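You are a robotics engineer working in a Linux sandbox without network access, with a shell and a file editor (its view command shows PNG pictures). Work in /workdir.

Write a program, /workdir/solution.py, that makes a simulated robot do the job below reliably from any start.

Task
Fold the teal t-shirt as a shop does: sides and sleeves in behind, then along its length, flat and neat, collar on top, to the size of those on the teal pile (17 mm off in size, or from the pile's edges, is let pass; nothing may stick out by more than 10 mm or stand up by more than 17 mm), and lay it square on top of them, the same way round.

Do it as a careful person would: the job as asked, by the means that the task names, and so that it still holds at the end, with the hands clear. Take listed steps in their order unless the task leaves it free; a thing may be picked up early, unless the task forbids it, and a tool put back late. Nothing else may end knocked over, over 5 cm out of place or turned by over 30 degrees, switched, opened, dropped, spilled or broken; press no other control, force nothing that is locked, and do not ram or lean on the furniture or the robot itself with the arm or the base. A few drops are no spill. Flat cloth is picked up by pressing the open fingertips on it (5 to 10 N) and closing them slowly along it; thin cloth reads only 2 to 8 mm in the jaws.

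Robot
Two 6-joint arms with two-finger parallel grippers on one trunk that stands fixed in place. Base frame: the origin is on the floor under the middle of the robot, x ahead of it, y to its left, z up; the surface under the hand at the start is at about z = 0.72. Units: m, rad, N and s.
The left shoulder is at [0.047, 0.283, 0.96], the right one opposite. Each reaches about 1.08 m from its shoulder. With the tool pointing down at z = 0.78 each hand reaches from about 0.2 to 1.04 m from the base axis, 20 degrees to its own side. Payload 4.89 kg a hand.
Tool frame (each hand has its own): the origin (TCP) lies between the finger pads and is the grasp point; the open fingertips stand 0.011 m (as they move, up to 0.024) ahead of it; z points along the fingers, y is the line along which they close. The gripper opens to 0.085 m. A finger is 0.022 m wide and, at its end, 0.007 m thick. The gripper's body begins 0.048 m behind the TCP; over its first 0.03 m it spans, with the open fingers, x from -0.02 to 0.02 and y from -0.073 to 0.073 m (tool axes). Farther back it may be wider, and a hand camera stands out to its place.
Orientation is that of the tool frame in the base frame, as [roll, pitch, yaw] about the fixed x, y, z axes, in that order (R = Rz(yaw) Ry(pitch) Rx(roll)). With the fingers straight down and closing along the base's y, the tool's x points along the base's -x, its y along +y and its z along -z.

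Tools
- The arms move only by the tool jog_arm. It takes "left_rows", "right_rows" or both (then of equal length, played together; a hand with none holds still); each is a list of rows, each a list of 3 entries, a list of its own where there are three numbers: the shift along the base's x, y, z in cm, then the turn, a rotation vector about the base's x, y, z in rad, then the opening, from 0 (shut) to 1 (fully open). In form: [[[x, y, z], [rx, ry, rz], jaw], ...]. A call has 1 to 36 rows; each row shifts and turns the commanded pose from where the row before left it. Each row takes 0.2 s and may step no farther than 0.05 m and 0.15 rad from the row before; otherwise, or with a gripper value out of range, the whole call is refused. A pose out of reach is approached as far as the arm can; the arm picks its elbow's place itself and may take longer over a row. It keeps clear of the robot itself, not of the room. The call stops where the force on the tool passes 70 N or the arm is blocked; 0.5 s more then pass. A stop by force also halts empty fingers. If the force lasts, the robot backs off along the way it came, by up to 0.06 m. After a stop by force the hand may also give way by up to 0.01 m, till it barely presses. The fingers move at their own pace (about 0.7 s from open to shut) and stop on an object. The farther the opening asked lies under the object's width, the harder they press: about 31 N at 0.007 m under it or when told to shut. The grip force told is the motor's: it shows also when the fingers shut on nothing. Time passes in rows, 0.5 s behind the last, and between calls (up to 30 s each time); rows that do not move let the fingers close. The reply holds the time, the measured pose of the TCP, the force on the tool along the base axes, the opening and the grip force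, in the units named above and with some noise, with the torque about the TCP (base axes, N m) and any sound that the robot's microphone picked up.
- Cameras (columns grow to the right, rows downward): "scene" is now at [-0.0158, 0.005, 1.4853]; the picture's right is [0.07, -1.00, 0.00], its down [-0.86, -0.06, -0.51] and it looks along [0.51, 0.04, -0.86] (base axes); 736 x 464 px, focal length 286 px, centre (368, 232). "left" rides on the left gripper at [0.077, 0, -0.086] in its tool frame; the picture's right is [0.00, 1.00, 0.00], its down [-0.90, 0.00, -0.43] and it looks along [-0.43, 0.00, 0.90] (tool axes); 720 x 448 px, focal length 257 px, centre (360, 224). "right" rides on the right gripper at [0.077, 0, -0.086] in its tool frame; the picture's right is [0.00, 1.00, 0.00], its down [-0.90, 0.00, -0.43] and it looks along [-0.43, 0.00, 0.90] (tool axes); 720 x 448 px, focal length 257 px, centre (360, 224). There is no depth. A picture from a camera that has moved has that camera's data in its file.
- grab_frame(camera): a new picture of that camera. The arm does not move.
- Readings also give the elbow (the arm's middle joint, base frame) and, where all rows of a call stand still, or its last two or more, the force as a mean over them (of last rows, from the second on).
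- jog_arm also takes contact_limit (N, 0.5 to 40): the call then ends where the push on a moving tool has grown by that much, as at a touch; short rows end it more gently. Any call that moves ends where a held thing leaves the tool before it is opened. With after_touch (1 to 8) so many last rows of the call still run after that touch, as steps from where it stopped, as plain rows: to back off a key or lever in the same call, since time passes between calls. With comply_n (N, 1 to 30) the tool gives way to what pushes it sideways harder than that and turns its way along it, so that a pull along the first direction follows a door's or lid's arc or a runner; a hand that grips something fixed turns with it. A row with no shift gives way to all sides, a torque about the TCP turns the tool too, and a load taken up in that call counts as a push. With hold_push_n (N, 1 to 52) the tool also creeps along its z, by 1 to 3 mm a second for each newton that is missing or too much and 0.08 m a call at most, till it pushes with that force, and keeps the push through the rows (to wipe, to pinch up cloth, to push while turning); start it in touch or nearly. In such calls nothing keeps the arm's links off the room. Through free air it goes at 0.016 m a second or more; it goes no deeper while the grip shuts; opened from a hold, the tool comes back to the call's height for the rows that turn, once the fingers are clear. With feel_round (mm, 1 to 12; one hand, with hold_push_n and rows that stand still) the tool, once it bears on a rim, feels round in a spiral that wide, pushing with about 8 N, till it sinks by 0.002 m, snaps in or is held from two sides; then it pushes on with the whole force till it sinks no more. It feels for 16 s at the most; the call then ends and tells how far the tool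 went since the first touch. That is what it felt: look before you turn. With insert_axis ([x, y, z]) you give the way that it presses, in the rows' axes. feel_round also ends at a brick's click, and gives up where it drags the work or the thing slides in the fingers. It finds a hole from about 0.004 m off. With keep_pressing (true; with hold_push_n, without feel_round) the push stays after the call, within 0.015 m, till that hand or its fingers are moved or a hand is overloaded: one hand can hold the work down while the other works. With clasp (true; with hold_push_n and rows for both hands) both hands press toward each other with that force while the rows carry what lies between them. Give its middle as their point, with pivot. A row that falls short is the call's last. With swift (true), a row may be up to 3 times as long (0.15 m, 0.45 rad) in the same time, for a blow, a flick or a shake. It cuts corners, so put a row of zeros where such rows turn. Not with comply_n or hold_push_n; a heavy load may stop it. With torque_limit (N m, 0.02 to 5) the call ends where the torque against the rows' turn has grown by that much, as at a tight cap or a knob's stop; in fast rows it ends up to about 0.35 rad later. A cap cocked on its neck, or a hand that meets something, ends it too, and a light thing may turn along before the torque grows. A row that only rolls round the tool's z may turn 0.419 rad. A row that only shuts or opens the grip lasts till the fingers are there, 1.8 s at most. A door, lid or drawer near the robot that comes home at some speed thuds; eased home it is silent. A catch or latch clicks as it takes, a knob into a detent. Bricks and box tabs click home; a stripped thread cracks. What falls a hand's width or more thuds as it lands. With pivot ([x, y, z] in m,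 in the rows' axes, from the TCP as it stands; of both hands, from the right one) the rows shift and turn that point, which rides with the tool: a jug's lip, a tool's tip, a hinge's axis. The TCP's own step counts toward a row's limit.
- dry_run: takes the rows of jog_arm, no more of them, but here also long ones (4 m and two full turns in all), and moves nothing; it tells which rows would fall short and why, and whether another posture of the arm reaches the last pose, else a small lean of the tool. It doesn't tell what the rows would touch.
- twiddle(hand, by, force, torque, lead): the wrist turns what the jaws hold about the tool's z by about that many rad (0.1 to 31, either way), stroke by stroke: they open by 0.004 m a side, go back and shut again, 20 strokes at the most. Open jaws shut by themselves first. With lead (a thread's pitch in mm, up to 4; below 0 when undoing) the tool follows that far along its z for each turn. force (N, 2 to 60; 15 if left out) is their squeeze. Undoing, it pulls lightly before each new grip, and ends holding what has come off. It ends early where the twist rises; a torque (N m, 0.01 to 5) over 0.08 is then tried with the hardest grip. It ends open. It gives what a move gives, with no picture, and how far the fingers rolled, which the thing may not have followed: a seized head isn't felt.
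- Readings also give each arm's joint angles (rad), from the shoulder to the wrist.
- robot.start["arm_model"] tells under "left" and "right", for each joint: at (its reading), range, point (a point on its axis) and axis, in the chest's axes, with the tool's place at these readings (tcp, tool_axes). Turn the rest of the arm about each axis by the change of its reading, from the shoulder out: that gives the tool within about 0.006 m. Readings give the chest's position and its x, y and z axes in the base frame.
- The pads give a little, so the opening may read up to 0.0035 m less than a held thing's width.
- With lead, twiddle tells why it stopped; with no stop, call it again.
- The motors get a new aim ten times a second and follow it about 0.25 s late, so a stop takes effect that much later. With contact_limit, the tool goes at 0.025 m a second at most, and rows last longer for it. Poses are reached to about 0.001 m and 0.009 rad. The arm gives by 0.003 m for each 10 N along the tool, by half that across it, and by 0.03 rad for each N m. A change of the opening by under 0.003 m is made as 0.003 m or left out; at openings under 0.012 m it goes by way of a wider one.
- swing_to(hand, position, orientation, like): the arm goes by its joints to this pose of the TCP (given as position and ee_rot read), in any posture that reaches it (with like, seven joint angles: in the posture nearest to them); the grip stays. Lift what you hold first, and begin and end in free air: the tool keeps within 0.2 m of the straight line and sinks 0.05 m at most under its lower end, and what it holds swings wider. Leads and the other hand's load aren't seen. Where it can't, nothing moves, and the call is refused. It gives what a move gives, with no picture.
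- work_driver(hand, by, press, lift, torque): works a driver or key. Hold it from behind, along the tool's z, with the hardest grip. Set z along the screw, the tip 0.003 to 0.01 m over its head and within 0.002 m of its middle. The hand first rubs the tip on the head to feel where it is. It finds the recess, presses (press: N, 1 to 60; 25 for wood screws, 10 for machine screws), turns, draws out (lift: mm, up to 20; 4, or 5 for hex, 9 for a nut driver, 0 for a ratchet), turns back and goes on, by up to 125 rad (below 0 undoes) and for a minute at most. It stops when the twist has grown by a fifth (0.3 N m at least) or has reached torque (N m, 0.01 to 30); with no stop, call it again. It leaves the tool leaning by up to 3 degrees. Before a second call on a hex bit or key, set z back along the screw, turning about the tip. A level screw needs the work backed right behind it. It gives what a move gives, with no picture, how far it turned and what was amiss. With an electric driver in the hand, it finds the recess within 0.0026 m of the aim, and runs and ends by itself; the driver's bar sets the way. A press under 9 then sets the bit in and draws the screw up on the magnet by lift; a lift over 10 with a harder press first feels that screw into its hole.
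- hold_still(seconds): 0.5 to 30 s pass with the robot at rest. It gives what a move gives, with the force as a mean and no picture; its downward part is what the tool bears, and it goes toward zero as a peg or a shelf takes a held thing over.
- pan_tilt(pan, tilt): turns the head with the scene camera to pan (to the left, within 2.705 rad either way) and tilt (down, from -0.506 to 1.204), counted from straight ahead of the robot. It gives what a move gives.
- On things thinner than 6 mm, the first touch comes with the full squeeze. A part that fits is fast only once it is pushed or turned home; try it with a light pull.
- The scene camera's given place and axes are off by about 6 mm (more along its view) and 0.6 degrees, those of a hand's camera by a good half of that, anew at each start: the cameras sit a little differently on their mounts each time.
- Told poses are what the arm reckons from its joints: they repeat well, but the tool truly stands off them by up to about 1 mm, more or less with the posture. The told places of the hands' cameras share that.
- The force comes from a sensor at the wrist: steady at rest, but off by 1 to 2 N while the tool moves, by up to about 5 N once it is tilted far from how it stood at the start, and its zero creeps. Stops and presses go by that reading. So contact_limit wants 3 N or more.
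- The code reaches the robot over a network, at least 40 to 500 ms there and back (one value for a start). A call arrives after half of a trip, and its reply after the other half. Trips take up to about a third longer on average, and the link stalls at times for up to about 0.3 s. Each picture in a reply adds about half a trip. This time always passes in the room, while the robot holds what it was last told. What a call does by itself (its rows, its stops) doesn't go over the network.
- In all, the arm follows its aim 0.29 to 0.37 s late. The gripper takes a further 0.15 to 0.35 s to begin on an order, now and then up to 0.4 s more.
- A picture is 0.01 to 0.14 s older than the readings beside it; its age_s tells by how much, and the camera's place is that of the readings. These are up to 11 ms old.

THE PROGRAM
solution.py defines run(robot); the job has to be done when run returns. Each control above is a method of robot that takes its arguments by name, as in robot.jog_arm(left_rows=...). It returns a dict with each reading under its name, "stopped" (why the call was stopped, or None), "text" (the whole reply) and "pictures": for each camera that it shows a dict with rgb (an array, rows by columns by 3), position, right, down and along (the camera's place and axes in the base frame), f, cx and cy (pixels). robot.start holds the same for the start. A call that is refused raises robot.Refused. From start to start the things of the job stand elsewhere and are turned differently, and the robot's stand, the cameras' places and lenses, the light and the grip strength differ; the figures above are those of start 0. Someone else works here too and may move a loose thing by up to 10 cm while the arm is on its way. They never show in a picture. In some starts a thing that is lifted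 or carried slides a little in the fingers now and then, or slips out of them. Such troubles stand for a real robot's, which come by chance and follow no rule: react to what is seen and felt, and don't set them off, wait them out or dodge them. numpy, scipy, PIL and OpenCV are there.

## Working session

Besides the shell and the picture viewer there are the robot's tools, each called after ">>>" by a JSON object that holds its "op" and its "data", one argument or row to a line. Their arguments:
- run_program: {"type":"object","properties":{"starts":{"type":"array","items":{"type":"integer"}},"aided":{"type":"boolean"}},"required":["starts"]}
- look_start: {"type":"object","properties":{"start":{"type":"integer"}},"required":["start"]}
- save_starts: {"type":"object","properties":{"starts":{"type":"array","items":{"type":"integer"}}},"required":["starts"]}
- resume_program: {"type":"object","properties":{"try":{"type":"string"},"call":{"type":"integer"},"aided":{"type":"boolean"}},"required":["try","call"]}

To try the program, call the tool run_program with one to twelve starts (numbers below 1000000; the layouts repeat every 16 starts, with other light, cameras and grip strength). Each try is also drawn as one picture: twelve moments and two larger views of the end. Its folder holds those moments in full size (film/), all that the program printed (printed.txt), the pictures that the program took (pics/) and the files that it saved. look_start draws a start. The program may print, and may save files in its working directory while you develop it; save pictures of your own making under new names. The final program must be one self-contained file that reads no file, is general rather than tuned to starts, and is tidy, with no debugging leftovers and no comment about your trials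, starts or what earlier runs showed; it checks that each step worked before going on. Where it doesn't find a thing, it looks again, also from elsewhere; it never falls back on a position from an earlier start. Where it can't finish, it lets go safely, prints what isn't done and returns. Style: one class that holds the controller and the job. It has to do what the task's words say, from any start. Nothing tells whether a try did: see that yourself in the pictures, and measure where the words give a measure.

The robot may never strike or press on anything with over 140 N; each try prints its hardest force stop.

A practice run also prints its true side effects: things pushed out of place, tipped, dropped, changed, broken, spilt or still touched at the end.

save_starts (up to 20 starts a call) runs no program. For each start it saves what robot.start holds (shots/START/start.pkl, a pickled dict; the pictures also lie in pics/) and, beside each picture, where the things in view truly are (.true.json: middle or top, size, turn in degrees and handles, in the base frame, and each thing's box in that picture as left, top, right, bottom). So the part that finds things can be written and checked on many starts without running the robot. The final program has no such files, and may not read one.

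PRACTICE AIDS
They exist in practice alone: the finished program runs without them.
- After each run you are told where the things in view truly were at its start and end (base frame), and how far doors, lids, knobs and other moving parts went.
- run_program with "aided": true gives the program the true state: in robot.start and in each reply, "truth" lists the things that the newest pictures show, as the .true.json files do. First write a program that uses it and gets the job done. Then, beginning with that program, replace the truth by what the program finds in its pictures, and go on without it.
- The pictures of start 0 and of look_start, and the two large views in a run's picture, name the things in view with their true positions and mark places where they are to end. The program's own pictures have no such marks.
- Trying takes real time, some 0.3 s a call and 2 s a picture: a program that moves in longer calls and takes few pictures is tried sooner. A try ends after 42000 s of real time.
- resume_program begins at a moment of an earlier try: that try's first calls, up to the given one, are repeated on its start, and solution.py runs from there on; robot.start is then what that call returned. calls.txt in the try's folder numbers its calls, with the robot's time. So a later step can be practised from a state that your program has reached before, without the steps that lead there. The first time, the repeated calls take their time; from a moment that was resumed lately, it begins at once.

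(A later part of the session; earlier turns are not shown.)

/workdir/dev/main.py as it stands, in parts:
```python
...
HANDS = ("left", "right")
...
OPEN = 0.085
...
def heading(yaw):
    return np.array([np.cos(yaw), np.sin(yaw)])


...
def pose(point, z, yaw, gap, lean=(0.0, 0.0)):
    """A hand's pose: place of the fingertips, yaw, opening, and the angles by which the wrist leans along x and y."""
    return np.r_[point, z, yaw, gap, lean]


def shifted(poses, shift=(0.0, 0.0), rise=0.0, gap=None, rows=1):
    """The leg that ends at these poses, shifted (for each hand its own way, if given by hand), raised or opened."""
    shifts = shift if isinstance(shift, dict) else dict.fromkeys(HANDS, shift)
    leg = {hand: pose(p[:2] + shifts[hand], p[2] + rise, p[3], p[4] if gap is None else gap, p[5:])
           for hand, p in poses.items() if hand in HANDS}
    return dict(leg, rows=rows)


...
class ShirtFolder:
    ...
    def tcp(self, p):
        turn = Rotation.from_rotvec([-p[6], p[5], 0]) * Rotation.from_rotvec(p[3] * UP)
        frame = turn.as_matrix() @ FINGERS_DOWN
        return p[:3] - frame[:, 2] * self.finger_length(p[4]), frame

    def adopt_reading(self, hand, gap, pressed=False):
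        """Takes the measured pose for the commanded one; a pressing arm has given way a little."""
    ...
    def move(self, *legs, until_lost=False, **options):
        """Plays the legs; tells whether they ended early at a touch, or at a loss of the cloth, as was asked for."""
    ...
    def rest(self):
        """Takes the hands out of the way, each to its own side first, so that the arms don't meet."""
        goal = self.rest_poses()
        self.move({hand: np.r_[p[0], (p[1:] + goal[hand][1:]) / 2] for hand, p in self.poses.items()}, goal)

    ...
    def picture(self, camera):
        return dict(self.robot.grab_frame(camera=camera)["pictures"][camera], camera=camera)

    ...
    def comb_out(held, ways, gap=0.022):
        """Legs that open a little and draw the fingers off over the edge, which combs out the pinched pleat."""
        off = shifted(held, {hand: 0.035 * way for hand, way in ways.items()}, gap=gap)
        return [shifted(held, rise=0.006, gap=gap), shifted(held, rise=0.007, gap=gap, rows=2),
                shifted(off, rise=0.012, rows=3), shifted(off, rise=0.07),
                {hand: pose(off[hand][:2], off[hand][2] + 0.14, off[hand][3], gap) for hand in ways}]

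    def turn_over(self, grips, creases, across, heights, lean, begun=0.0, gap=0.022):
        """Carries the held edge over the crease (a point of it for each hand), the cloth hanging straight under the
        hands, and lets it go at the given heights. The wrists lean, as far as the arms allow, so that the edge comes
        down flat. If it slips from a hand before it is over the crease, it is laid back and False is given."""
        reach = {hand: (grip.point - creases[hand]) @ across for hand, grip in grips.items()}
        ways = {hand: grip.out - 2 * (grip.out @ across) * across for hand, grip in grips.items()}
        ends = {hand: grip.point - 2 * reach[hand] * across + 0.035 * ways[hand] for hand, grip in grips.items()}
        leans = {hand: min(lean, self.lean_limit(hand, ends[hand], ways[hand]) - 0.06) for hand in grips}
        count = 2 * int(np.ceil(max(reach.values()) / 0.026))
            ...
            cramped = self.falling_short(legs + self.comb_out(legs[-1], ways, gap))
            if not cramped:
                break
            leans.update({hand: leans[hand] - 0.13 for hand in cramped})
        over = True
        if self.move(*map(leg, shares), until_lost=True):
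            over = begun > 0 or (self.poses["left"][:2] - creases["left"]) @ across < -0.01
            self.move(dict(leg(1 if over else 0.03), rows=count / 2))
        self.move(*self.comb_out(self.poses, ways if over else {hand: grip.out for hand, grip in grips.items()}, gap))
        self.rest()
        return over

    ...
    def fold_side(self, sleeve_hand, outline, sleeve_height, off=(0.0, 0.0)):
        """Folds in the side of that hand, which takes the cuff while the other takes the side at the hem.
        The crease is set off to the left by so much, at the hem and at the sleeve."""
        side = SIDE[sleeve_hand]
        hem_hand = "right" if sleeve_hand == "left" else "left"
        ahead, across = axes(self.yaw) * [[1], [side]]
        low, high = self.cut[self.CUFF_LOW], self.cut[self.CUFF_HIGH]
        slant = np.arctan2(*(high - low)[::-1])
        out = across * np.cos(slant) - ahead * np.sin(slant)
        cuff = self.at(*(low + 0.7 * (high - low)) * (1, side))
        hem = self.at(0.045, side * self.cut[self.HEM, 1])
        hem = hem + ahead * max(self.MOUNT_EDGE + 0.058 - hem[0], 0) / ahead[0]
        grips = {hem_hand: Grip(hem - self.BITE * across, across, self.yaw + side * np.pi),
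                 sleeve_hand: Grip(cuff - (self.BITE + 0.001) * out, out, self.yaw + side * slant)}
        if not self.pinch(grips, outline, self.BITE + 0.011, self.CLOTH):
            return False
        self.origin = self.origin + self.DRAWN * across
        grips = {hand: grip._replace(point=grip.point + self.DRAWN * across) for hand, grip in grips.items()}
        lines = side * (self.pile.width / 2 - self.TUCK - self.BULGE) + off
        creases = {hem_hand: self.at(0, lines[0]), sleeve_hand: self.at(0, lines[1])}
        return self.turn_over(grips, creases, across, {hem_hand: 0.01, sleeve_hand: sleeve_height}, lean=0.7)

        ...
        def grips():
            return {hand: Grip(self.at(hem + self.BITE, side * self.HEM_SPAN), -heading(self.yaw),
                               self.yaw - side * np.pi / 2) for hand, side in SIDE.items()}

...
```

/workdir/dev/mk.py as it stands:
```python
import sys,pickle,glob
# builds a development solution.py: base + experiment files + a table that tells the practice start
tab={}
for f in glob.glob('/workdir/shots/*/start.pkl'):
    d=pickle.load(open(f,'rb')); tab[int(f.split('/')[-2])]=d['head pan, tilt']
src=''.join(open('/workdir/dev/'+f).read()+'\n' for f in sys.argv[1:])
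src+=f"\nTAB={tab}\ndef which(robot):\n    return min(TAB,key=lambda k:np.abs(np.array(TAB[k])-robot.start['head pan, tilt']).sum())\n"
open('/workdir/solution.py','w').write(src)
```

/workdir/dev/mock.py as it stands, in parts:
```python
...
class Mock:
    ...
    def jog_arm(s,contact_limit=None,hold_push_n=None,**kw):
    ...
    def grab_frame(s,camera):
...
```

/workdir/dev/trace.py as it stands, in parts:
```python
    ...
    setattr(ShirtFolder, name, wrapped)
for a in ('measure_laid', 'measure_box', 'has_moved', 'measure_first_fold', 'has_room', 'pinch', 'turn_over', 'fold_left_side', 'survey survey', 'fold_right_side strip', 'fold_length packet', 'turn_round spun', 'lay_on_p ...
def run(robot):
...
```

View /workdir/pics/t.png

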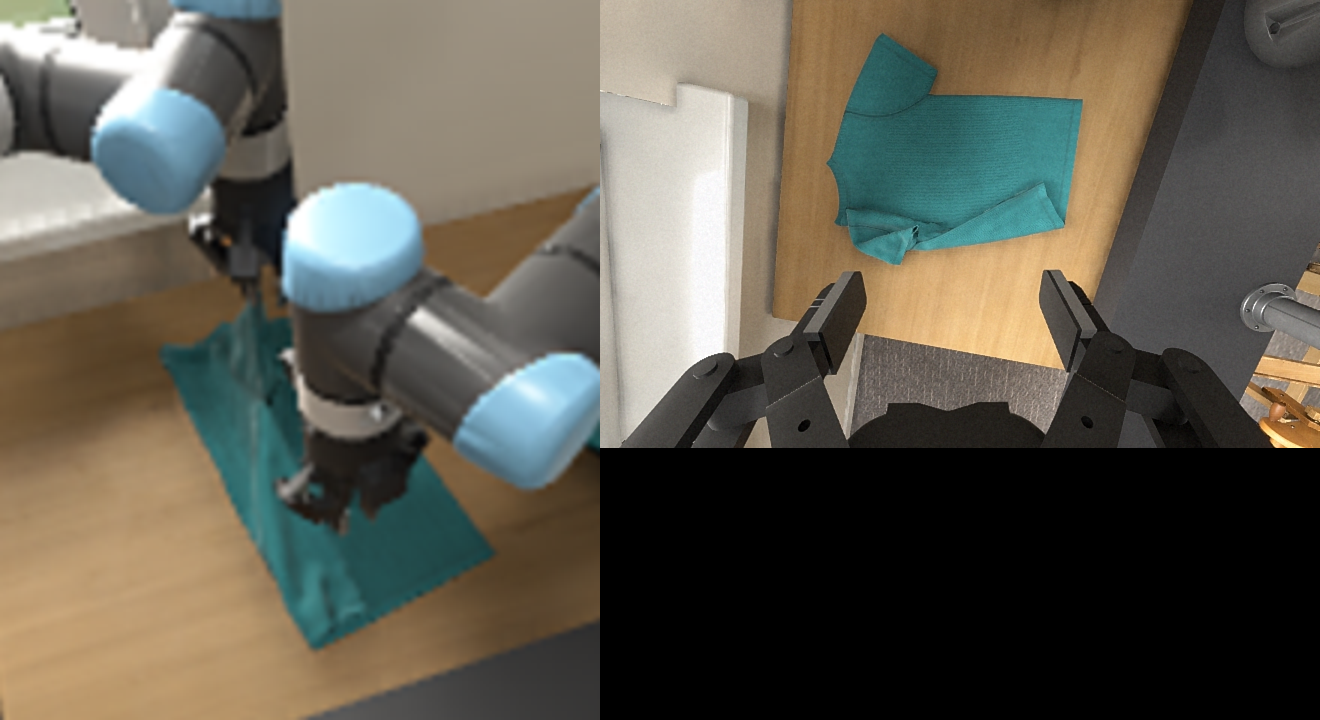

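```bash
cd /workdir; cat > dev/r5.py <<'E'
def begin(robot):
    s = ShirtFolder(robot)
    for h in HANDS: s.adopt_reading(h, 0)
    ways = {h: heading(p[3] + np.pi / 2) for h, p in s.poses.items()}
    ways = {h: w * -np.sign(w[1]) for h, w in ways.items()}
    print(s.poses, ways, [robot.start[h + '_finger_gap'] for h in HANDS])
    return s, ways
E
cat > dev/p.py <<'E'
def experiment(robot, k):
    s, ways = begin(robot); held = dict(s.poses)
    s.move(*s.comb_out(held, ways))
    for c in ('left', 'right', 'scene'): s.picture(c)
    s.move(shifted(s.poses, gap=0.05, rows=3), {'rows': 2})
    for c in ('left', 'right', 'scene'): s.picture(c)
    s.move(shifted(s.poses, gap=0.085, rows=3), {'rows': 2})
    for c in ('left', 'right', 'scene'): s.picture(c)
E
python3 dev/mk.py main.py trace.py r5.py p.py
```

```text
(no output)
```

>>> {"op": "resume_program", "data": {
  "try": "047_start73017",
  "call": 79,
  "aided": true
}}

```text
start 73017: the program ran to its end; ended at 172 s after 12 calls; force stops 0; side effects: class tee is still touched; picture: runs/048_start73017/film.png
truly, at the start (base frame, m): teal t-shirt middle [0.434, -0.13, 0.722], its own corners (two of the hem, then the upper outer ends) [[0.24, -0.339, 0.722], [0.174, -0.012, 0.722], [0.497, 0.14, 0.723], [0.596, -0.354, 0.723]], the middle of its top edge [0.633, -0.09, 0.722], 100% lying open; folded teal t-shirt middle [0.36, -0.528, 0.751], turned -62.0 degrees; folded teal t-shirt middle [0.363, -0.539, 0.73], turned -65.0 degrees
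truly, at the end (base frame, m): teal t-shirt middle [0.491, -0.118, 0.737], its own corners (two of the hem, then the upper outer ends) [[0.287, -0.282, 0.722], [0.276, -0.134, 0.737], [0.612, -0.085, 0.866], [0.644, -0.298, 0.722]], the middle of its top edge [0.678, -0.033, 0.722], 69% lying open; folded teal t-shirt middle [0.36, -0.528, 0.751], turned -62.0 degrees; folded teal t-shirt middle [0.363, -0.539, 0.73], turned -65.0 degrees
```

```bash
cd /workdir; cp dev/main_v8.py solution.py; d=$(ls -d runs/048*); grep -v "^ *$" $d/printed.txt | sed "s/'corners.*'top_z/top_z/" | cut -c1-260; ls $d/pics/*.png | tail -12; cat dev/mont.py
```

```text
{'left': array([ 0.5863, -0.0906,  0.7304, -0.3633,  0.    , -0.2585, -0.6523]), 'right': array([ 0.2934, -0.0904,  0.7303,  3.3356,  0.    ,  0.0346, -0.1762])} {'left': array([-0.3554, -0.9347]), 'right': array([ 0.1928, -0.9812])} [0.0041, 0.0032]
#1 jog_arm  t=162.8 real=33  | l [0.5742, -0.1241, 0.8953] F[0.6, -0.7, -0.4] g0.0219 0.1 | r [0.3002, -0.1251, 0.8942] F[0.5, -1.0, -0.5] g0.0224 0.0
#2 grab_frame  t=None real=36 
   TRUE {'centre': [0.49, -0.122, 0.737], top_z': 0.876, 'own_corners': [[0.287, -0.282, 0.722], [0.263, -0.126, 0.738], [0.602, -0.112, 0.867], [0.644, -0.298, 0.722]], 'lies_open': 0.69, 'neck': [0.678, -0.033, 0.722]}
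#3 grab_frame  t=None real=40 
   TRUE {'centre': [0.49, -0.122, 0.737], top_z': 0.876, 'own_corners': [[0.287, -0.282, 0.722], [0.263, -0.126, 0.738], [0.602, -0.112, 0.867], [0.644, -0.298, 0.722]], 'lies_open': 0.69, 'neck': [0.678, -0.033, 0.722]}
#4 grab_frame  t=None real=44 
   TRUE {'centre': [0.49, -0.122, 0.737], top_z': 0.876, 'own_corners': [[0.287, -0.282, 0.722], [0.263, -0.126, 0.738], [0.602, -0.112, 0.867], [0.644, -0.298, 0.722]], 'lies_open': 0.69, 'neck': [0.678, -0.033, 0.722]}
#5 jog_arm  t=166.6 real=62  | l [0.5742, -0.1234, 0.8918] F[0.3, -0.1, 0.3] g0.05 0.1 | r [0.2999, -0.1248, 0.89] F[0.8, -0.8, 0.0] g0.05 0.0
#6 grab_frame  t=None real=65 
   TRUE {'centre': [0.49, -0.12, 0.737], top_z': 0.876, 'own_corners': [[0.287, -0.282, 0.722], [0.268, -0.13, 0.737], [0.607, -0.1, 0.866], [0.644, -0.298, 0.722]], 'lies_open': 0.69, 'neck': [0.678, -0.033, 0.722]}
#7 grab_frame  t=None real=70 
   TRUE {'centre': [0.49, -0.12, 0.737], top_z': 0.876, 'own_corners': [[0.287, -0.282, 0.722], [0.268, -0.13, 0.737], [0.607, -0.1, 0.866], [0.644, -0.298, 0.722]], 'lies_open': 0.69, 'neck': [0.678, -0.033, 0.722]}
#8 grab_frame  t=None real=74 
   TRUE {'centre': [0.49, -0.12, 0.737], top_z': 0.876, 'own_corners': [[0.287, -0.282, 0.722], [0.268, -0.13, 0.737], [0.607, -0.1, 0.866], [0.644, -0.298, 0.722]], 'lies_open': 0.69, 'neck': [0.678, -0.033, 0.722]}
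#9 jog_arm  t=170.2 real=88  | l [0.5743, -0.1234, 0.8816] F[-0.1, -0.7, 0.5] g0.0848 0.1 | r [0.3003, -0.1249, 0.8803] F[0.7, -1.1, -0.2] g0.0853 0.0
#10 grab_frame  t=None real=91 
   TRUE {'centre': [0.491, -0.118, 0.737], top_z': 0.876, 'own_corners': [[0.287, -0.282, 0.722], [0.276, -0.134, 0.737], [0.613, -0.085, 0.866], [0.644, -0.298, 0.722]], 'lies_open': 0.69, 'neck': [0.678, -0.033, 0.722]}
#11 grab_frame  t=None real=95 
   TRUE {'centre': [0.491, -0.118, 0.737], top_z': 0.876, 'own_corners': [[0.287, -0.282, 0.722], [0.276, -0.134, 0.737], [0.613, -0.085, 0.866], [0.644, -0.298, 0.722]], 'lies_open': 0.69, 'neck': [0.678, -0.033, 0.722]}
#12 grab_frame  t=None real=99 
   TRUE {'centre': [0.491, -0.118, 0.737], top_z': 0.876, 'own_corners': [[0.287, -0.282, 0.722], [0.276, -0.134, 0.737], [0.613, -0.085, 0.866], [0.644, -0.298, 0.722]], 'lies_open': 0.69, 'neck': [0.678, -0.033, 0.722]}
runs/048_start73017/pics/104_left.png
runs/048_start73017/pics/105_right.png
runs/048_start73017/pics/106_scene.png
runs/048_start73017/pics/108_left.png
runs/048_start73017/pics/109_right.png
runs/048_start73017/pics/110_scene.png
runs/048_start73017/pics/112_left.png
runs/048_start73017/pics/113_right.png
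runs/048_start73017/pics/114_scene.png
import sys,cv2,numpy as np,glob
# mont.py cols scale files...
cols=int(sys.argv[1]); sc=float(sys.argv[2]); fs=sys.argv[3:]
ims=[]
for f in fs:
    im=cv2.imread(f); im=cv2.resize(im,(int(720*sc),int(448*sc)),interpolation=cv2.INTER_AREA)
    cv2.putText(im,f.split('/')[-1],(4,14),0,0.45,(0,0,255),1); ims.append(im)
while len(ims)%cols: ims.append(ims[0]*0)
cv2.imwrite('/workdir/pics/m.png',np.vstack([np.hstack(ims[i:i+cols]) for i in range(0,len(ims),cols)]))
```

```bash
cd /workdir; d=runs/048_start73017/pics; python3 dev/mont.py 2 0.9 $d/104_left.png $d/105_right.png $d/108_left.png $d/112_left.png
```

```text
(no output)
```

View /workdir/pics/m.png

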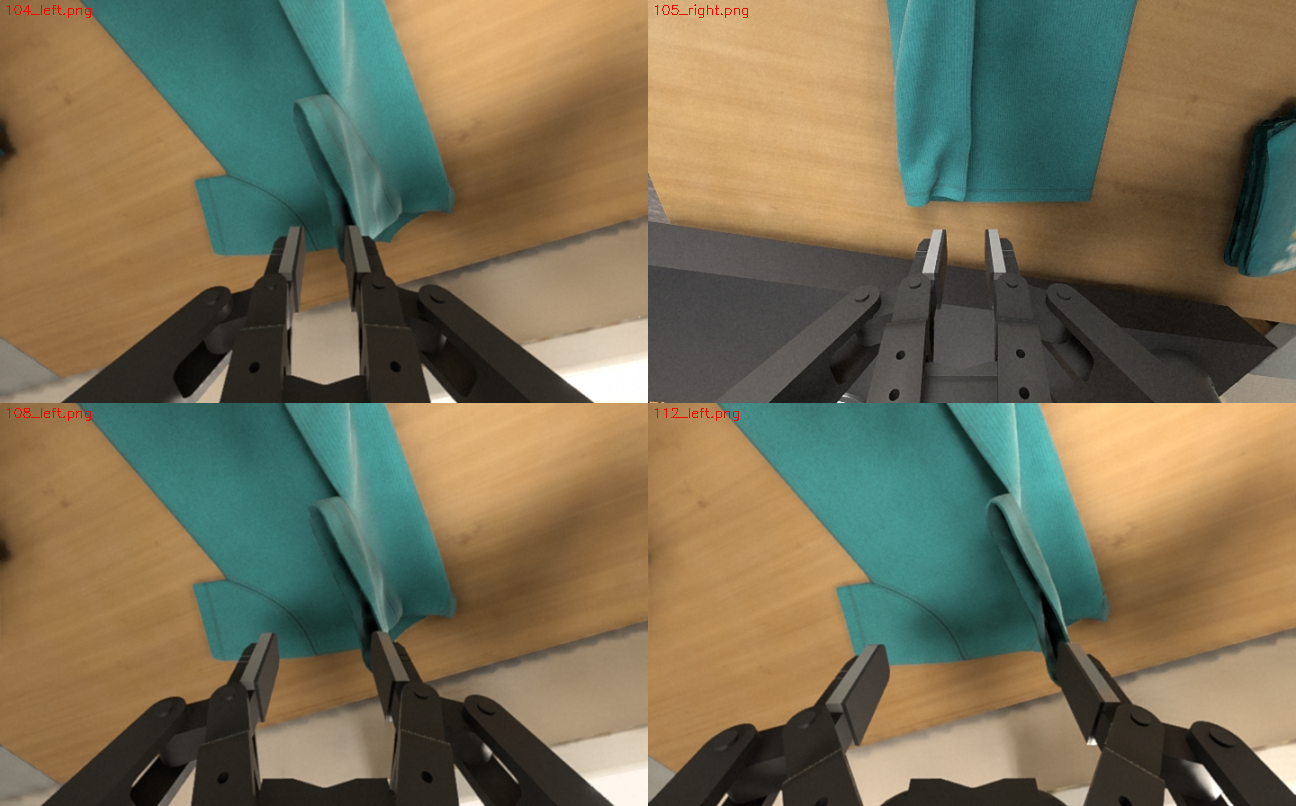

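```bash
cd /workdir; cat > dev/p.py <<'E'
def experiment(robot, k):
    s, ways = begin(robot); held = dict(s.poses)
    legs = s.comb_out(held, ways)
    s.picture('left')
    s.move(*legs[:2]); s.picture('left')
    s.move(shifted(s.poses, rise=0.015, rows=2)); s.picture('left')
    s.move(shifted(s.poses, rise=0.04, rows=2)); s.picture('left')
E
cat > dev/last.sh <<'E'
cd /workdir; cp dev/main_v8.py solution.py; d=$(ls -d runs/* | tail -1); echo $d
grep -v "^ *$\|grab_frame" $d/printed.txt | tail -n +2 | sed "s/'centre.*'top_z/top_z/" | cut -c1-200
python3 - $d "$@" <<'P'
import sys,glob,cv2,numpy as np
F=sorted(glob.glob(sys.argv[1]+'/pics/*.png')); x0,y0,x1,y1,cols=map(int,sys.argv[2:7]); w=1280//cols
ims=[cv2.resize(cv2.imread(f)[y0:y1,x0:x1],(w,w*(y1-y0)//(x1-x0)),interpolation=cv2.INTER_CUBIC) for f in F]
while len(ims)%cols: ims.append(ims[0]*0)
cv2.imwrite('/workdir/pics/m.png',np.vstack([np.hstack(ims[i:i+cols]) for i in range(0,len(ims),cols)]))
P
E
python3 dev/mk.py main.py trace.py r5.py p.py
```

```text
(no output)
```

>>> {"op": "resume_program", "data": {
  "try": "047_start73017",
  "call": 79,
  "aided": true
}}

```text
start 73017: the program ran to its end; ended at 166 s after 7 calls; force stops 0; side effects: class tee is still touched; picture: runs/049_start73017/film.png
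truly, at the start (base frame, m): teal t-shirt middle [0.434, -0.13, 0.722], its own corners (two of the hem, then the upper outer ends) [[0.24, -0.339, 0.722], [0.174, -0.012, 0.722], [0.497, 0.14, 0.723], [0.596, -0.354, 0.723]], the middle of its top edge [0.633, -0.09, 0.722], 100% lying open; folded teal t-shirt middle [0.36, -0.528, 0.751], turned -62.0 degrees; folded teal t-shirt middle [0.363, -0.539, 0.73], turned -65.0 degrees
truly, at the end (base frame, m): teal t-shirt middle [0.488, -0.108, 0.728], its own corners (two of the hem, then the upper outer ends) [[0.287, -0.282, 0.722], [0.256, -0.114, 0.737], [0.611, -0.084, 0.797], [0.644, -0.298, 0.722]], the middle of its top edge [0.678, -0.033, 0.722], 77% lying open; folded teal t-shirt middle [0.36, -0.528, 0.751], turned -62.0 degrees
```

```bash
sh /workdir/dev/last.sh 260 130 460 350 4
```

```text
runs/049_start73017
   TRUE {top_z': 0.755, 'own_corners': [[0.287, -0.282, 0.722], [0.255, -0.088, 0.744], [0.607, -0.091, 0.735], [0.644, -0.298, 0.722]], 'lies_open': 0.77, 'neck': [0.678, -0.033, 0.722]}
#2 jog_arm  t=161.1 real=27  | l [0.5817, -0.1051, 0.7559] F[1.5, 1.1, 0.2] g0.0219 0.1 | r [0.294, -0.095, 0.7596] F[0.4, -0.7, -0.2] g0.0224 0.2
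   TRUE {top_z': 0.755, 'own_corners': [[0.287, -0.282, 0.722], [0.254, -0.103, 0.745], [0.609, -0.087, 0.744], [0.644, -0.298, 0.722]], 'lies_open': 0.77, 'neck': [0.678, -0.033, 0.722]}
#4 jog_arm  t=163.1 real=39  | l [0.5815, -0.1051, 0.7707] F[1.5, 0.9, 0.1] g0.0219 0.0 | r [0.2942, -0.0951, 0.7746] F[0.7, -1.5, 0.4] g0.0224 0.0
   TRUE {top_z': 0.768, 'own_corners': [[0.287, -0.282, 0.722], [0.256, -0.113, 0.737], [0.609, -0.087, 0.759], [0.644, -0.298, 0.722]], 'lies_open': 0.77, 'neck': [0.678, -0.033, 0.722]}
#6 jog_arm  t=164.9 real=52  | l [0.5815, -0.1052, 0.8106] F[1.6, 0.8, 0.3] g0.0219 0.1 | r [0.2939, -0.0952, 0.8148] F[-0.3, -1.8, 0.6] g0.0224 0.1
   TRUE {top_z': 0.808, 'own_corners': [[0.287, -0.282, 0.722], [0.256, -0.114, 0.737], [0.611, -0.084, 0.797], [0.644, -0.298, 0.722]], 'lies_open': 0.77, 'neck': [0.678, -0.033, 0.722]}
```

View /workdir/pics/m.png

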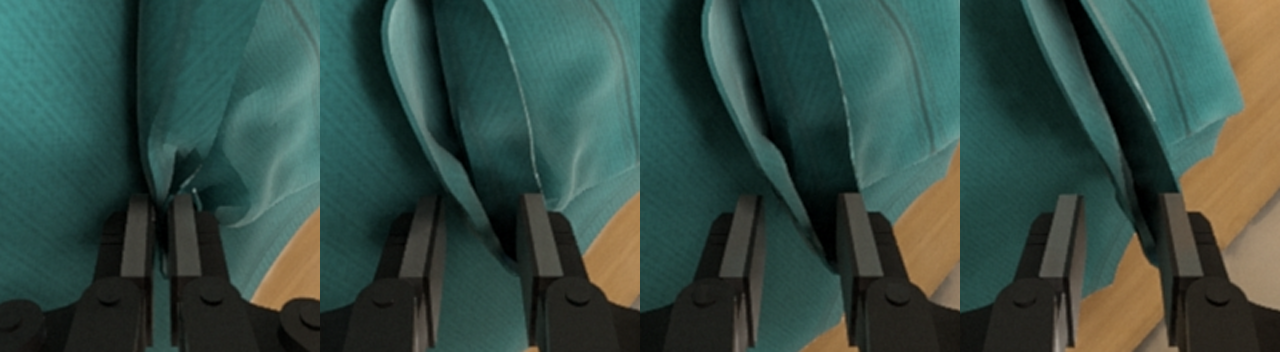

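```bash
cd /workdir; cat >> dev/r5.py <<'E'
def tell(s, tag, cam='left'):
    o = s.robot.r.grab_frame(camera=cam)
    t = [t for t in o['truth'] if t['name'] == 'teal t-shirt'][0]
    print('>>', tag, t['top_z'], t['own_corners'][1:3], t['neck'], t['lies_open'])
    return t['top_z']
E
cat > dev/p.py <<'E'
def experiment(robot, k):
    s, ways = begin(robot); held = dict(s.poses); w = ways['left']; n = np.array([-w[1], w[0]])
    s.move(*s.comb_out(held, ways))
    p = held['left']
    def at(gap=0.022, lean=(0, 0), turn=0.0, z=0.06, rows=1): return {'left': pose(p[:2], p[2] + z, p[3] + turn, gap, lean), 'rows': rows}
    def shake(v):
        v = np.array(v, float)
        s.robot.jog_arm(left_rows=[[(v * k).tolist(), [0, 0, 0], 0.022 / OPEN] for k in (1, 0, -1, 0) * 3], swift=True)
    for tag, f in (('low', lambda: s.move(at())),
                   ('lean out', lambda: s.move(at(lean=0.9 * w), {'rows': 3}, at())),
                   ('lean back', lambda: s.move(at(lean=-0.8 * w), {'rows': 3}, at())),
                   ('lean along', lambda: s.move(at(lean=0.3 * n), {'rows': 2}, at(lean=-0.4 * n), {'rows': 2}, at())),
                   ('roll', lambda: s.move(at(turn=-1.2), at(turn=0.6), at())),
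                   ('shut', lambda: s.move(at(0), {'rows': 3}, at(), {'rows': 2})),
                   ('shake z', lambda: shake((0, 0, 8))),
                   ('shake n', lambda: shake(np.r_[-8 * n, 0]))):
        f()
        if tell(s, tag) < 0.775: break
E
sed -i 's/grep -v "^ \*$\\|grab_frame"/grep -v "^ *$\\|^#\\|TRUE"/' dev/last.sh; python3 dev/mk.py main.py trace.py r5.py p.py
```

```text
(no output)
```

>>> {"op": "resume_program", "data": {
  "try": "047_start73017",
  "call": 79,
  "aided": true
}}

```text
start 73017: the program ran to its end; ended at 165 s after 3 calls; force stops 0; side effects: none; picture: runs/050_start73017/film.png
truly, at the start (base frame, m): teal t-shirt middle [0.434, -0.13, 0.722], its own corners (two of the hem, then the upper outer ends) [[0.24, -0.339, 0.722], [0.174, -0.012, 0.722], [0.497, 0.14, 0.723], [0.596, -0.354, 0.723]], the middle of its top edge [0.633, -0.09, 0.722], 100% lying open; folded teal t-shirt middle [0.36, -0.528, 0.751], turned -62.0 degrees; folded teal t-shirt middle [0.363, -0.539, 0.73], turned -65.0 degrees
truly, at the end (base frame, m): teal t-shirt middle [0.489, -0.123, 0.726], its own corners (two of the hem, then the upper outer ends) [[0.287, -0.282, 0.722], [0.263, -0.126, 0.738], [0.581, -0.053, 0.739], [0.644, -0.298, 0.722]], the middle of its top edge [0.678, -0.033, 0.722], 69% lying open; folded teal t-shirt middle [0.36, -0.528, 0.751], turned -62.0 degrees; folded teal t-shirt middle [0.363, -0.539, 0.73], turned -65.0 degrees
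```

```bash
sh /workdir/dev/last.sh 200 60 520 350 4
```

```text
runs/050_start73017
>> low 0.751 [[0.263, -0.126, 0.738], [0.581, -0.053, 0.739]] [0.678, -0.033, 0.722] 0.69
```

```bash
cd /workdir; cat > dev/p.py <<'E'
def experiment(robot, k):
    s, ways = begin(robot); held = dict(s.poses)
    legs = s.comb_out(held, ways)
    s.move(*legs); tell(s, 'up')
    for i in range(2):
        s.move(legs[3]); tell(s, 'half')
        s.move(legs[2]); tell(s, 'low')
        s.move(dict(legs[1], rows=3)); tell(s, 'back')
        s.move(*legs[2:])
        if tell(s, 'up') < 0.775: break
E
python3 dev/mk.py main.py trace.py r5.py p.py
```

```text
(no output)
```

>>> {"op": "resume_program", "data": {
  "try": "047_start73017",
  "call": 79,
  "aided": true
}}

```text
start 73017: the program ran to its end; ended at 174 s after 10 calls; force stops 0; side effects: none; picture: runs/051_start73017/film.png
truly, at the start (base frame, m): teal t-shirt middle [0.434, -0.13, 0.722], its own corners (two of the hem, then the upper outer ends) [[0.24, -0.339, 0.722], [0.174, -0.012, 0.722], [0.497, 0.14, 0.723], [0.596, -0.354, 0.723]], the middle of its top edge [0.633, -0.09, 0.722], 100% lying open; folded teal t-shirt middle [0.36, -0.528, 0.751], turned -62.0 degrees; folded teal t-shirt middle [0.363, -0.539, 0.73], turned -65.0 degrees
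truly, at the end (base frame, m): teal t-shirt middle [0.494, -0.115, 0.726], its own corners (two of the hem, then the upper outer ends) [[0.301, -0.285, 0.722], [0.266, -0.128, 0.738], [0.585, -0.055, 0.742], [0.653, -0.282, 0.721]], the middle of its top edge [0.68, -0.017, 0.722], 69% lying open; folded teal t-shirt middle [0.36, -0.528, 0.751], turned -62.0 degrees; folded teal t-shirt middle [0.363, -0.539, 0.73], turned -65.0 degrees
```

```bash
sh /workdir/dev/last.sh 200 60 520 350 5
```

```text
runs/051_start73017
>> up 0.876 [[0.263, -0.126, 0.738], [0.602, -0.112, 0.867]] [0.678, -0.033, 0.722] 0.69
>> half 0.753 [[0.263, -0.126, 0.738], [0.582, -0.073, 0.743]] [0.678, -0.033, 0.722] 0.69
>> low 0.754 [[0.263, -0.126, 0.738], [0.581, -0.073, 0.744]] [0.678, -0.033, 0.722] 0.69
>> back 0.752 [[0.264, -0.11, 0.741], [0.596, -0.044, 0.738]] [0.68, -0.017, 0.722] 0.69
>> up 0.752 [[0.266, -0.128, 0.738], [0.585, -0.055, 0.742]] [0.68, -0.017, 0.722] 0.69
```

View /workdir/pics/m.png

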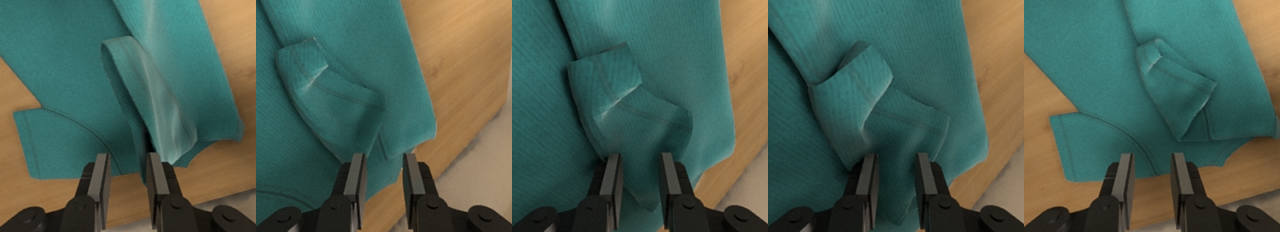

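```bash
cd /workdir; cat > dev/p.py <<'E'
def experiment(robot, k):
    s, ways = begin(robot); held = dict(s.poses); w = ways['left']; n = np.array([-w[1], w[0]])
    legs = s.comb_out(held, ways)
    s.move(*legs[:4]); tell(s, 'half')
    p = legs[3]['left']
    def at(gap=0.022, lean=p[5:], turn=0.0, z=0.0, rows=1): return {'left': pose(p[:2], p[2] + z, p[3] + turn, gap, lean), 'rows': rows}
    def shake(v):
        v = np.array(v, float)
        s.robot.jog_arm(left_rows=[[(v * k).tolist(), [0, 0, 0], 0.022 / OPEN] for k in (1, 0, -1, 0) * 3], swift=True)
    for tag, f in (('open', lambda: s.move(at(0.05, rows=2), {'rows': 2})),
                   ('dip', lambda: s.move(at(z=-0.05), {}, at())),
                   ('upright', lambda: s.move(at(lean=(0, 0)), {})),
                   ('leaned', lambda: s.move(at(), {})),
                   ('shake z', lambda: shake((0, 0, -5))),
                   ('lean back', lambda: s.move(at(lean=-0.6 * w), {'rows': 3}, at())),
                   ('shake n', lambda: shake(np.r_[-6 * n, 0]))):
        f()
        if tell(s, tag) < 0.775: break
E
python3 dev/mk.py main.py trace.py r5.py p.py
```

```text
(no output)
```

>>> {"op": "resume_program", "data": {
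  "try": "047_start73017",
  "call": 79,
  "aided": true
}}

```text
start 73017: the program ran to its end; ended at 185 s after 16 calls; force stops 0; side effects: none; picture: runs/052_start73017/film.png
truly, at the start (base frame, m): teal t-shirt middle [0.434, -0.13, 0.722], its own corners (two of the hem, then the upper outer ends) [[0.24, -0.339, 0.722], [0.174, -0.012, 0.722], [0.497, 0.14, 0.723], [0.596, -0.354, 0.723]], the middle of its top edge [0.633, -0.09, 0.722], 100% lying open; folded teal t-shirt middle [0.36, -0.528, 0.751], turned -62.0 degrees; folded teal t-shirt middle [0.363, -0.539, 0.73], turned -65.0 degrees
truly, at the end (base frame, m): teal t-shirt middle [0.487, -0.114, 0.724], its own corners (two of the hem, then the upper outer ends) [[0.287, -0.282, 0.722], [0.255, -0.113, 0.737], [0.592, -0.15, 0.734], [0.644, -0.298, 0.722]], the middle of its top edge [0.678, -0.033, 0.722], 76% lying open; folded teal t-shirt middle [0.36, -0.528, 0.751], turned -62.0 degrees; folded teal t-shirt middle [0.363, -0.539, 0.73], turned -65.0 degrees
```

```bash
sh /workdir/dev/last.sh 160 0 600 350 4
```

```text
runs/052_start73017
>> half 0.817 [[0.256, -0.114, 0.737], [0.599, -0.116, 0.806]] [0.678, -0.033, 0.722] 0.76
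>> open 0.826 [[0.255, -0.114, 0.737], [0.603, -0.106, 0.814]] [0.678, -0.033, 0.722] 0.76
>> dip 0.816 [[0.255, -0.114, 0.737], [0.6, -0.115, 0.807]] [0.678, -0.033, 0.722] 0.76
>> upright 0.807 [[0.255, -0.113, 0.737], [0.602, -0.112, 0.797]] [0.678, -0.033, 0.722] 0.76
>> leaned 0.817 [[0.255, -0.114, 0.737], [0.601, -0.115, 0.807]] [0.678, -0.033, 0.722] 0.75
>> shake z 0.816 [[0.255, -0.114, 0.737], [0.601, -0.115, 0.808]] [0.678, -0.033, 0.722] 0.75
>> lean back 0.816 [[0.255, -0.113, 0.737], [0.601, -0.115, 0.807]] [0.678, -0.033, 0.722] 0.75
>> shake n 0.74 [[0.255, -0.113, 0.737], [0.592, -0.15, 0.734]] [0.678, -0.033, 0.722] 0.76
```

View /workdir/pics/m.png

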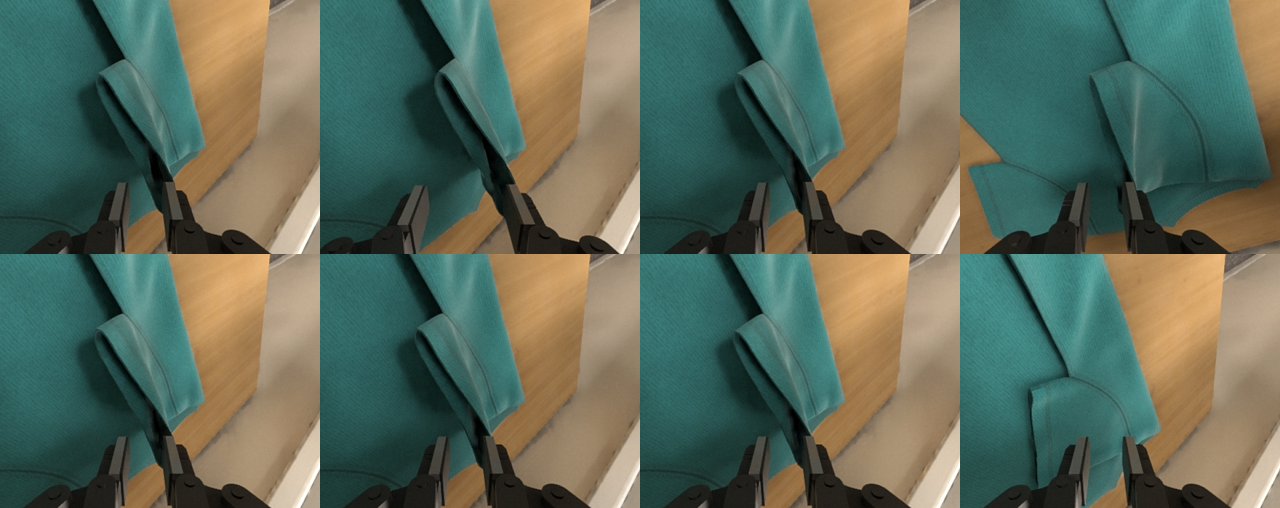

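```bash
cd /workdir/dev; python3 - <<'E'
import glob,ast,re,numpy as np,cv2
for d in sorted(glob.glob('../runs/0*')):
    try: L=open(d+'/printed.txt').read().split('\n')
    except: continue
    for key,idx in (('measure_first_fold',(2,)),('fold_length/measure_box',(2,3))):
        I=[i for i,l in enumerate(L[:-1]) if 'grab_frame' in l and key in l and 'TRUE' in L[i+1]]
        if not I: continue
        try: T=ast.literal_eval(L[I[0]+1].split('TRUE ')[1])
        except: continue
        c=np.array(T['own_corners'])[:,:2]; a=c[1]-c[0]; a/=np.linalg.norm(a)
        u=np.array(T['neck'][:2])-T['centre'][:2]; u/=np.linalg.norm(u); 
        if len(idx)==2: a=np.array([-u[1],u[0]])
        v=[(c[j]-T['neck'][:2])@a*(1 if j==2 else -1) for j in idx]
        if max(v)>-0.02: print(d,key,L[I[0]][:5],np.round(v,3))
def diff(a,b):
    A,B=(np.log(cv2.GaussianBlur(cv2.imread(f)[:240].mean(2),(0,0),2)+10) for f in (a,b)); D=B-A; D=np.abs(D-np.median(D))
    return [round(float((D>t).mean()),4) for t in (0.05,0.1,0.15,0.2,0.3)]
p='../runs/048_start73017/pics/'
print(diff(p+'104_left.png',p+'108_left.png'),diff(p+'105_right.png',p+'109_right.png'))
F=sorted(glob.glob('../runs/052_start73017/pics/*.png')); print(diff(*F[:2]))
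E
```

```text
../runs/031_start6 measure_first_fold #57 g [0.073]
../runs/031_start6 fold_length/measure_box #71 g [ 0.092 -0.032]
[0.1186, 0.0691, 0.0491, 0.04, 0.0284] [0.1054, 0.0491, 0.0295, 0.021, 0.0117]
[0.1981, 0.1032, 0.0743, 0.0628, 0.0507]
```

```bash
cd /workdir/dev; python3 - <<'E'
s=open('main.py').read()
s=s.replace('''    def turn_over(self, grips, creases, across, heights, lean, begun=0.0, gap=0.022):''','''    def is_snagged(self, hand):
        """Whether cloth still hangs on a finger of a lifted, open hand: if so, it is seen to move as the fingers do."""
        views = []
        for gap in self.poses[hand][4] + np.array([0.028, 0]):
            self.robot.jog_arm(**{hand + "_rows": 2 * [[[0, 0, 0], [0, 0, 0], float(gap / OPEN)]]})
            picture = self.picture(hand)
            above_fingers = picture["rgb"][:int(picture["cy"]) + 15].mean(2)
            views.append(np.log(cv2.GaussianBlur(above_fingers, (0, 0), 2) + 10))
        change = views[1] - views[0]
        return np.mean(np.abs(change - np.median(change)) > 0.15) > 0.015

    def shake_off(self, hand):
        """Frees a hand from a snagged cuff by shaking it along the cuff's edge."""
        stroke, jaw = 6 * self.tcp(self.poses[hand])[1][:, 0], float(self.poses[hand][4] / OPEN)
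        rows = [[(way * stroke).tolist(), [0, 0, 0], jaw] for way in 3 * (1, 0, -1, 0)]
        for _ in range(self.TRIES):
            if not self.is_snagged(hand):
                return
            self.reply = self.robot.jog_arm(**{hand + "_rows": rows}, swift=True)
            self.adopt_reading(hand, self.poses[hand][4])

    def turn_over(self, grips, creases, across, heights, lean, begun=0.0, gap=0.022, cuff_hand=None):''')
s=s.replace('''        self.move(*self.comb_out(self.poses, ways if over else {hand: grip.out for hand, grip in grips.items()}, gap))
        self.rest()
        return over''','''        *off, up = self.comb_out(self.poses, ways if over else {hand: grip.out for hand, grip in grips.items()}, gap)
        self.move(*off)
        if cuff_hand:
            self.shake_off(cuff_hand)
        self.move(up)
        self.rest()
        return over''')
s=s.replace('''        return self.turn_over(grips, creases, across, {hem_hand: 0.01, sleeve_hand: sleeve_height}, lean=0.7)''','''        heights = {hem_hand: 0.01, sleeve_hand: sleeve_height}
        return self.turn_over(grips, creases, across, heights, lean=0.7, cuff_hand=sleeve_hand)''')
open('main.py','w').write(s)
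t=open('trace.py').read()
t=t.replace("'measure_laid', 'measure_box',","'is_snagged', 'measure_laid', 'measure_box',")
open('trace.py','w').write(t)
E
awk 'length>120' main.py; grep "fold_left_side/fold_side/turn_over" ../runs/031_start6/printed.txt | cut -c1-170
cat > p.py <<'E'
def experiment(robot, k):
    s, ways = begin(robot)
    *off, up = s.comb_out(s.poses, ways)
    s.move(*off); tell(s, 'half')
    s.shake_off('left'); s.move(up); tell(s, 'up')
E
cd ..; python3 dev/mk.py main.py trace.py r5.py p.py
```

```text
#52 dry_run fold_left_side/fold_side/turn_over/falling_short t=None real=264 
#53 jog_arm fold_left_side/fold_side/turn_over t=102.2 real=400  | l [0.5644, -0.0379, 0.7468] F[1.9, 2.6, -0.8] g0.0028 23.2 | r [0.2988, 0.0659, 0.748] F[-1.6, 0.5, 0.7
#54 jog_arm fold_left_side/fold_side/turn_over t=106.2 real=480  | l [0.5518, -0.0532, 0.8933] F[-0.8, -0.6, -0.1] g0.0217 0.0 | r [0.2954, 0.0459, 0.8938] F[-0.1, 0.4, 0
#55 jog_arm fold_left_side/fold_side/turn_over/rest t=110.7 real=528  | l [0.4796, 0.3589, 1.0097] F[-0.9, -0.7, 0.2] g0.0851 0.1 | r [0.4786, -0.3607, 1.0102] F[0.1, 0.7
```

>>> {"op": "resume_program", "data": {
  "try": "047_start73017",
  "call": 79,
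  "aided": true
}}

```text
start 73017: the program ran to its end; ended at 176 s after 13 calls; force stops 0; side effects: none; picture: runs/053_start73017/film.png
truly, at the start (base frame, m): teal t-shirt middle [0.434, -0.13, 0.722], its own corners (two of the hem, then the upper outer ends) [[0.24, -0.339, 0.722], [0.174, -0.012, 0.722], [0.497, 0.14, 0.723], [0.596, -0.354, 0.723]], the middle of its top edge [0.633, -0.09, 0.722], 100% lying open; folded teal t-shirt middle [0.36, -0.528, 0.751], turned -62.0 degrees; folded teal t-shirt middle [0.363, -0.539, 0.73], turned -65.0 degrees
truly, at the end (base frame, m): teal t-shirt middle [0.487, -0.114, 0.724], its own corners (two of the hem, then the upper outer ends) [[0.287, -0.282, 0.722], [0.255, -0.113, 0.737], [0.591, -0.151, 0.732], [0.644, -0.298, 0.722]], the middle of its top edge [0.678, -0.033, 0.722], 75% lying open; folded teal t-shirt middle [0.36, -0.528, 0.751], turned -62.0 degrees; folded teal t-shirt middle [0.363, -0.539, 0.73], turned -65.0 degrees
```

```bash
sh /workdir/dev/last.sh 160 0 600 350 6
```

```text
runs/053_start73017
>> half 0.817 [[0.256, -0.114, 0.737], [0.599, -0.116, 0.806]] [0.678, -0.033, 0.722] 0.76
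M is_snagged shake_off True
M is_snagged shake_off False
>> up 0.74 [[0.255, -0.113, 0.737], [0.591, -0.151, 0.732]] [0.678, -0.033, 0.722] 0.75
```

```bash
cd /workdir; python3 dev/mk.py main.py trace.py r5.py p.py
```

```text
(no output)
```

>>> {"op": "resume_program", "data": {
  "try": "031_start6",
  "call": 53,
  "aided": true
}}

```text
start 6: the program ran to its end; ended at 118 s after 13 calls; force stops 0; side effects: none; picture: runs/054_start6/film.png
truly, at the start (base frame, m): teal t-shirt middle [0.472, 0.02, 0.722], its own corners (two of the hem, then the upper outer ends) [[0.217, -0.107, 0.722], [0.27, 0.222, 0.722], [0.626, 0.25, 0.723], [0.545, -0.248, 0.723]], the middle of its top edge [0.672, -0.013, 0.722], 100% lying open; folded teal t-shirt middle [0.394, -0.455, 0.751], turned -86.0 degrees; folded teal t-shirt middle [0.396, -0.461, 0.73], turned -88.0 degrees
truly, at the end (base frame, m): teal t-shirt middle [0.474, -0.016, 0.724], its own corners (two of the hem, then the upper outer ends) [[0.227, -0.105, 0.722], [0.259, 0.069, 0.737], [0.562, -0.085, 0.731], [0.555, -0.245, 0.722]], the middle of its top edge [0.681, -0.01, 0.722], 76% lying open
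```

```bash
sh /workdir/dev/last.sh 160 0 600 350 6
```

```text
runs/054_start6
>> half 0.816 [[0.26, 0.069, 0.737], [0.578, -0.055, 0.804]] [0.681, -0.01, 0.722] 0.76
M is_snagged shake_off True
M is_snagged shake_off False
>> up 0.74 [[0.259, 0.069, 0.737], [0.562, -0.085, 0.731]] [0.681, -0.01, 0.722] 0.76
```

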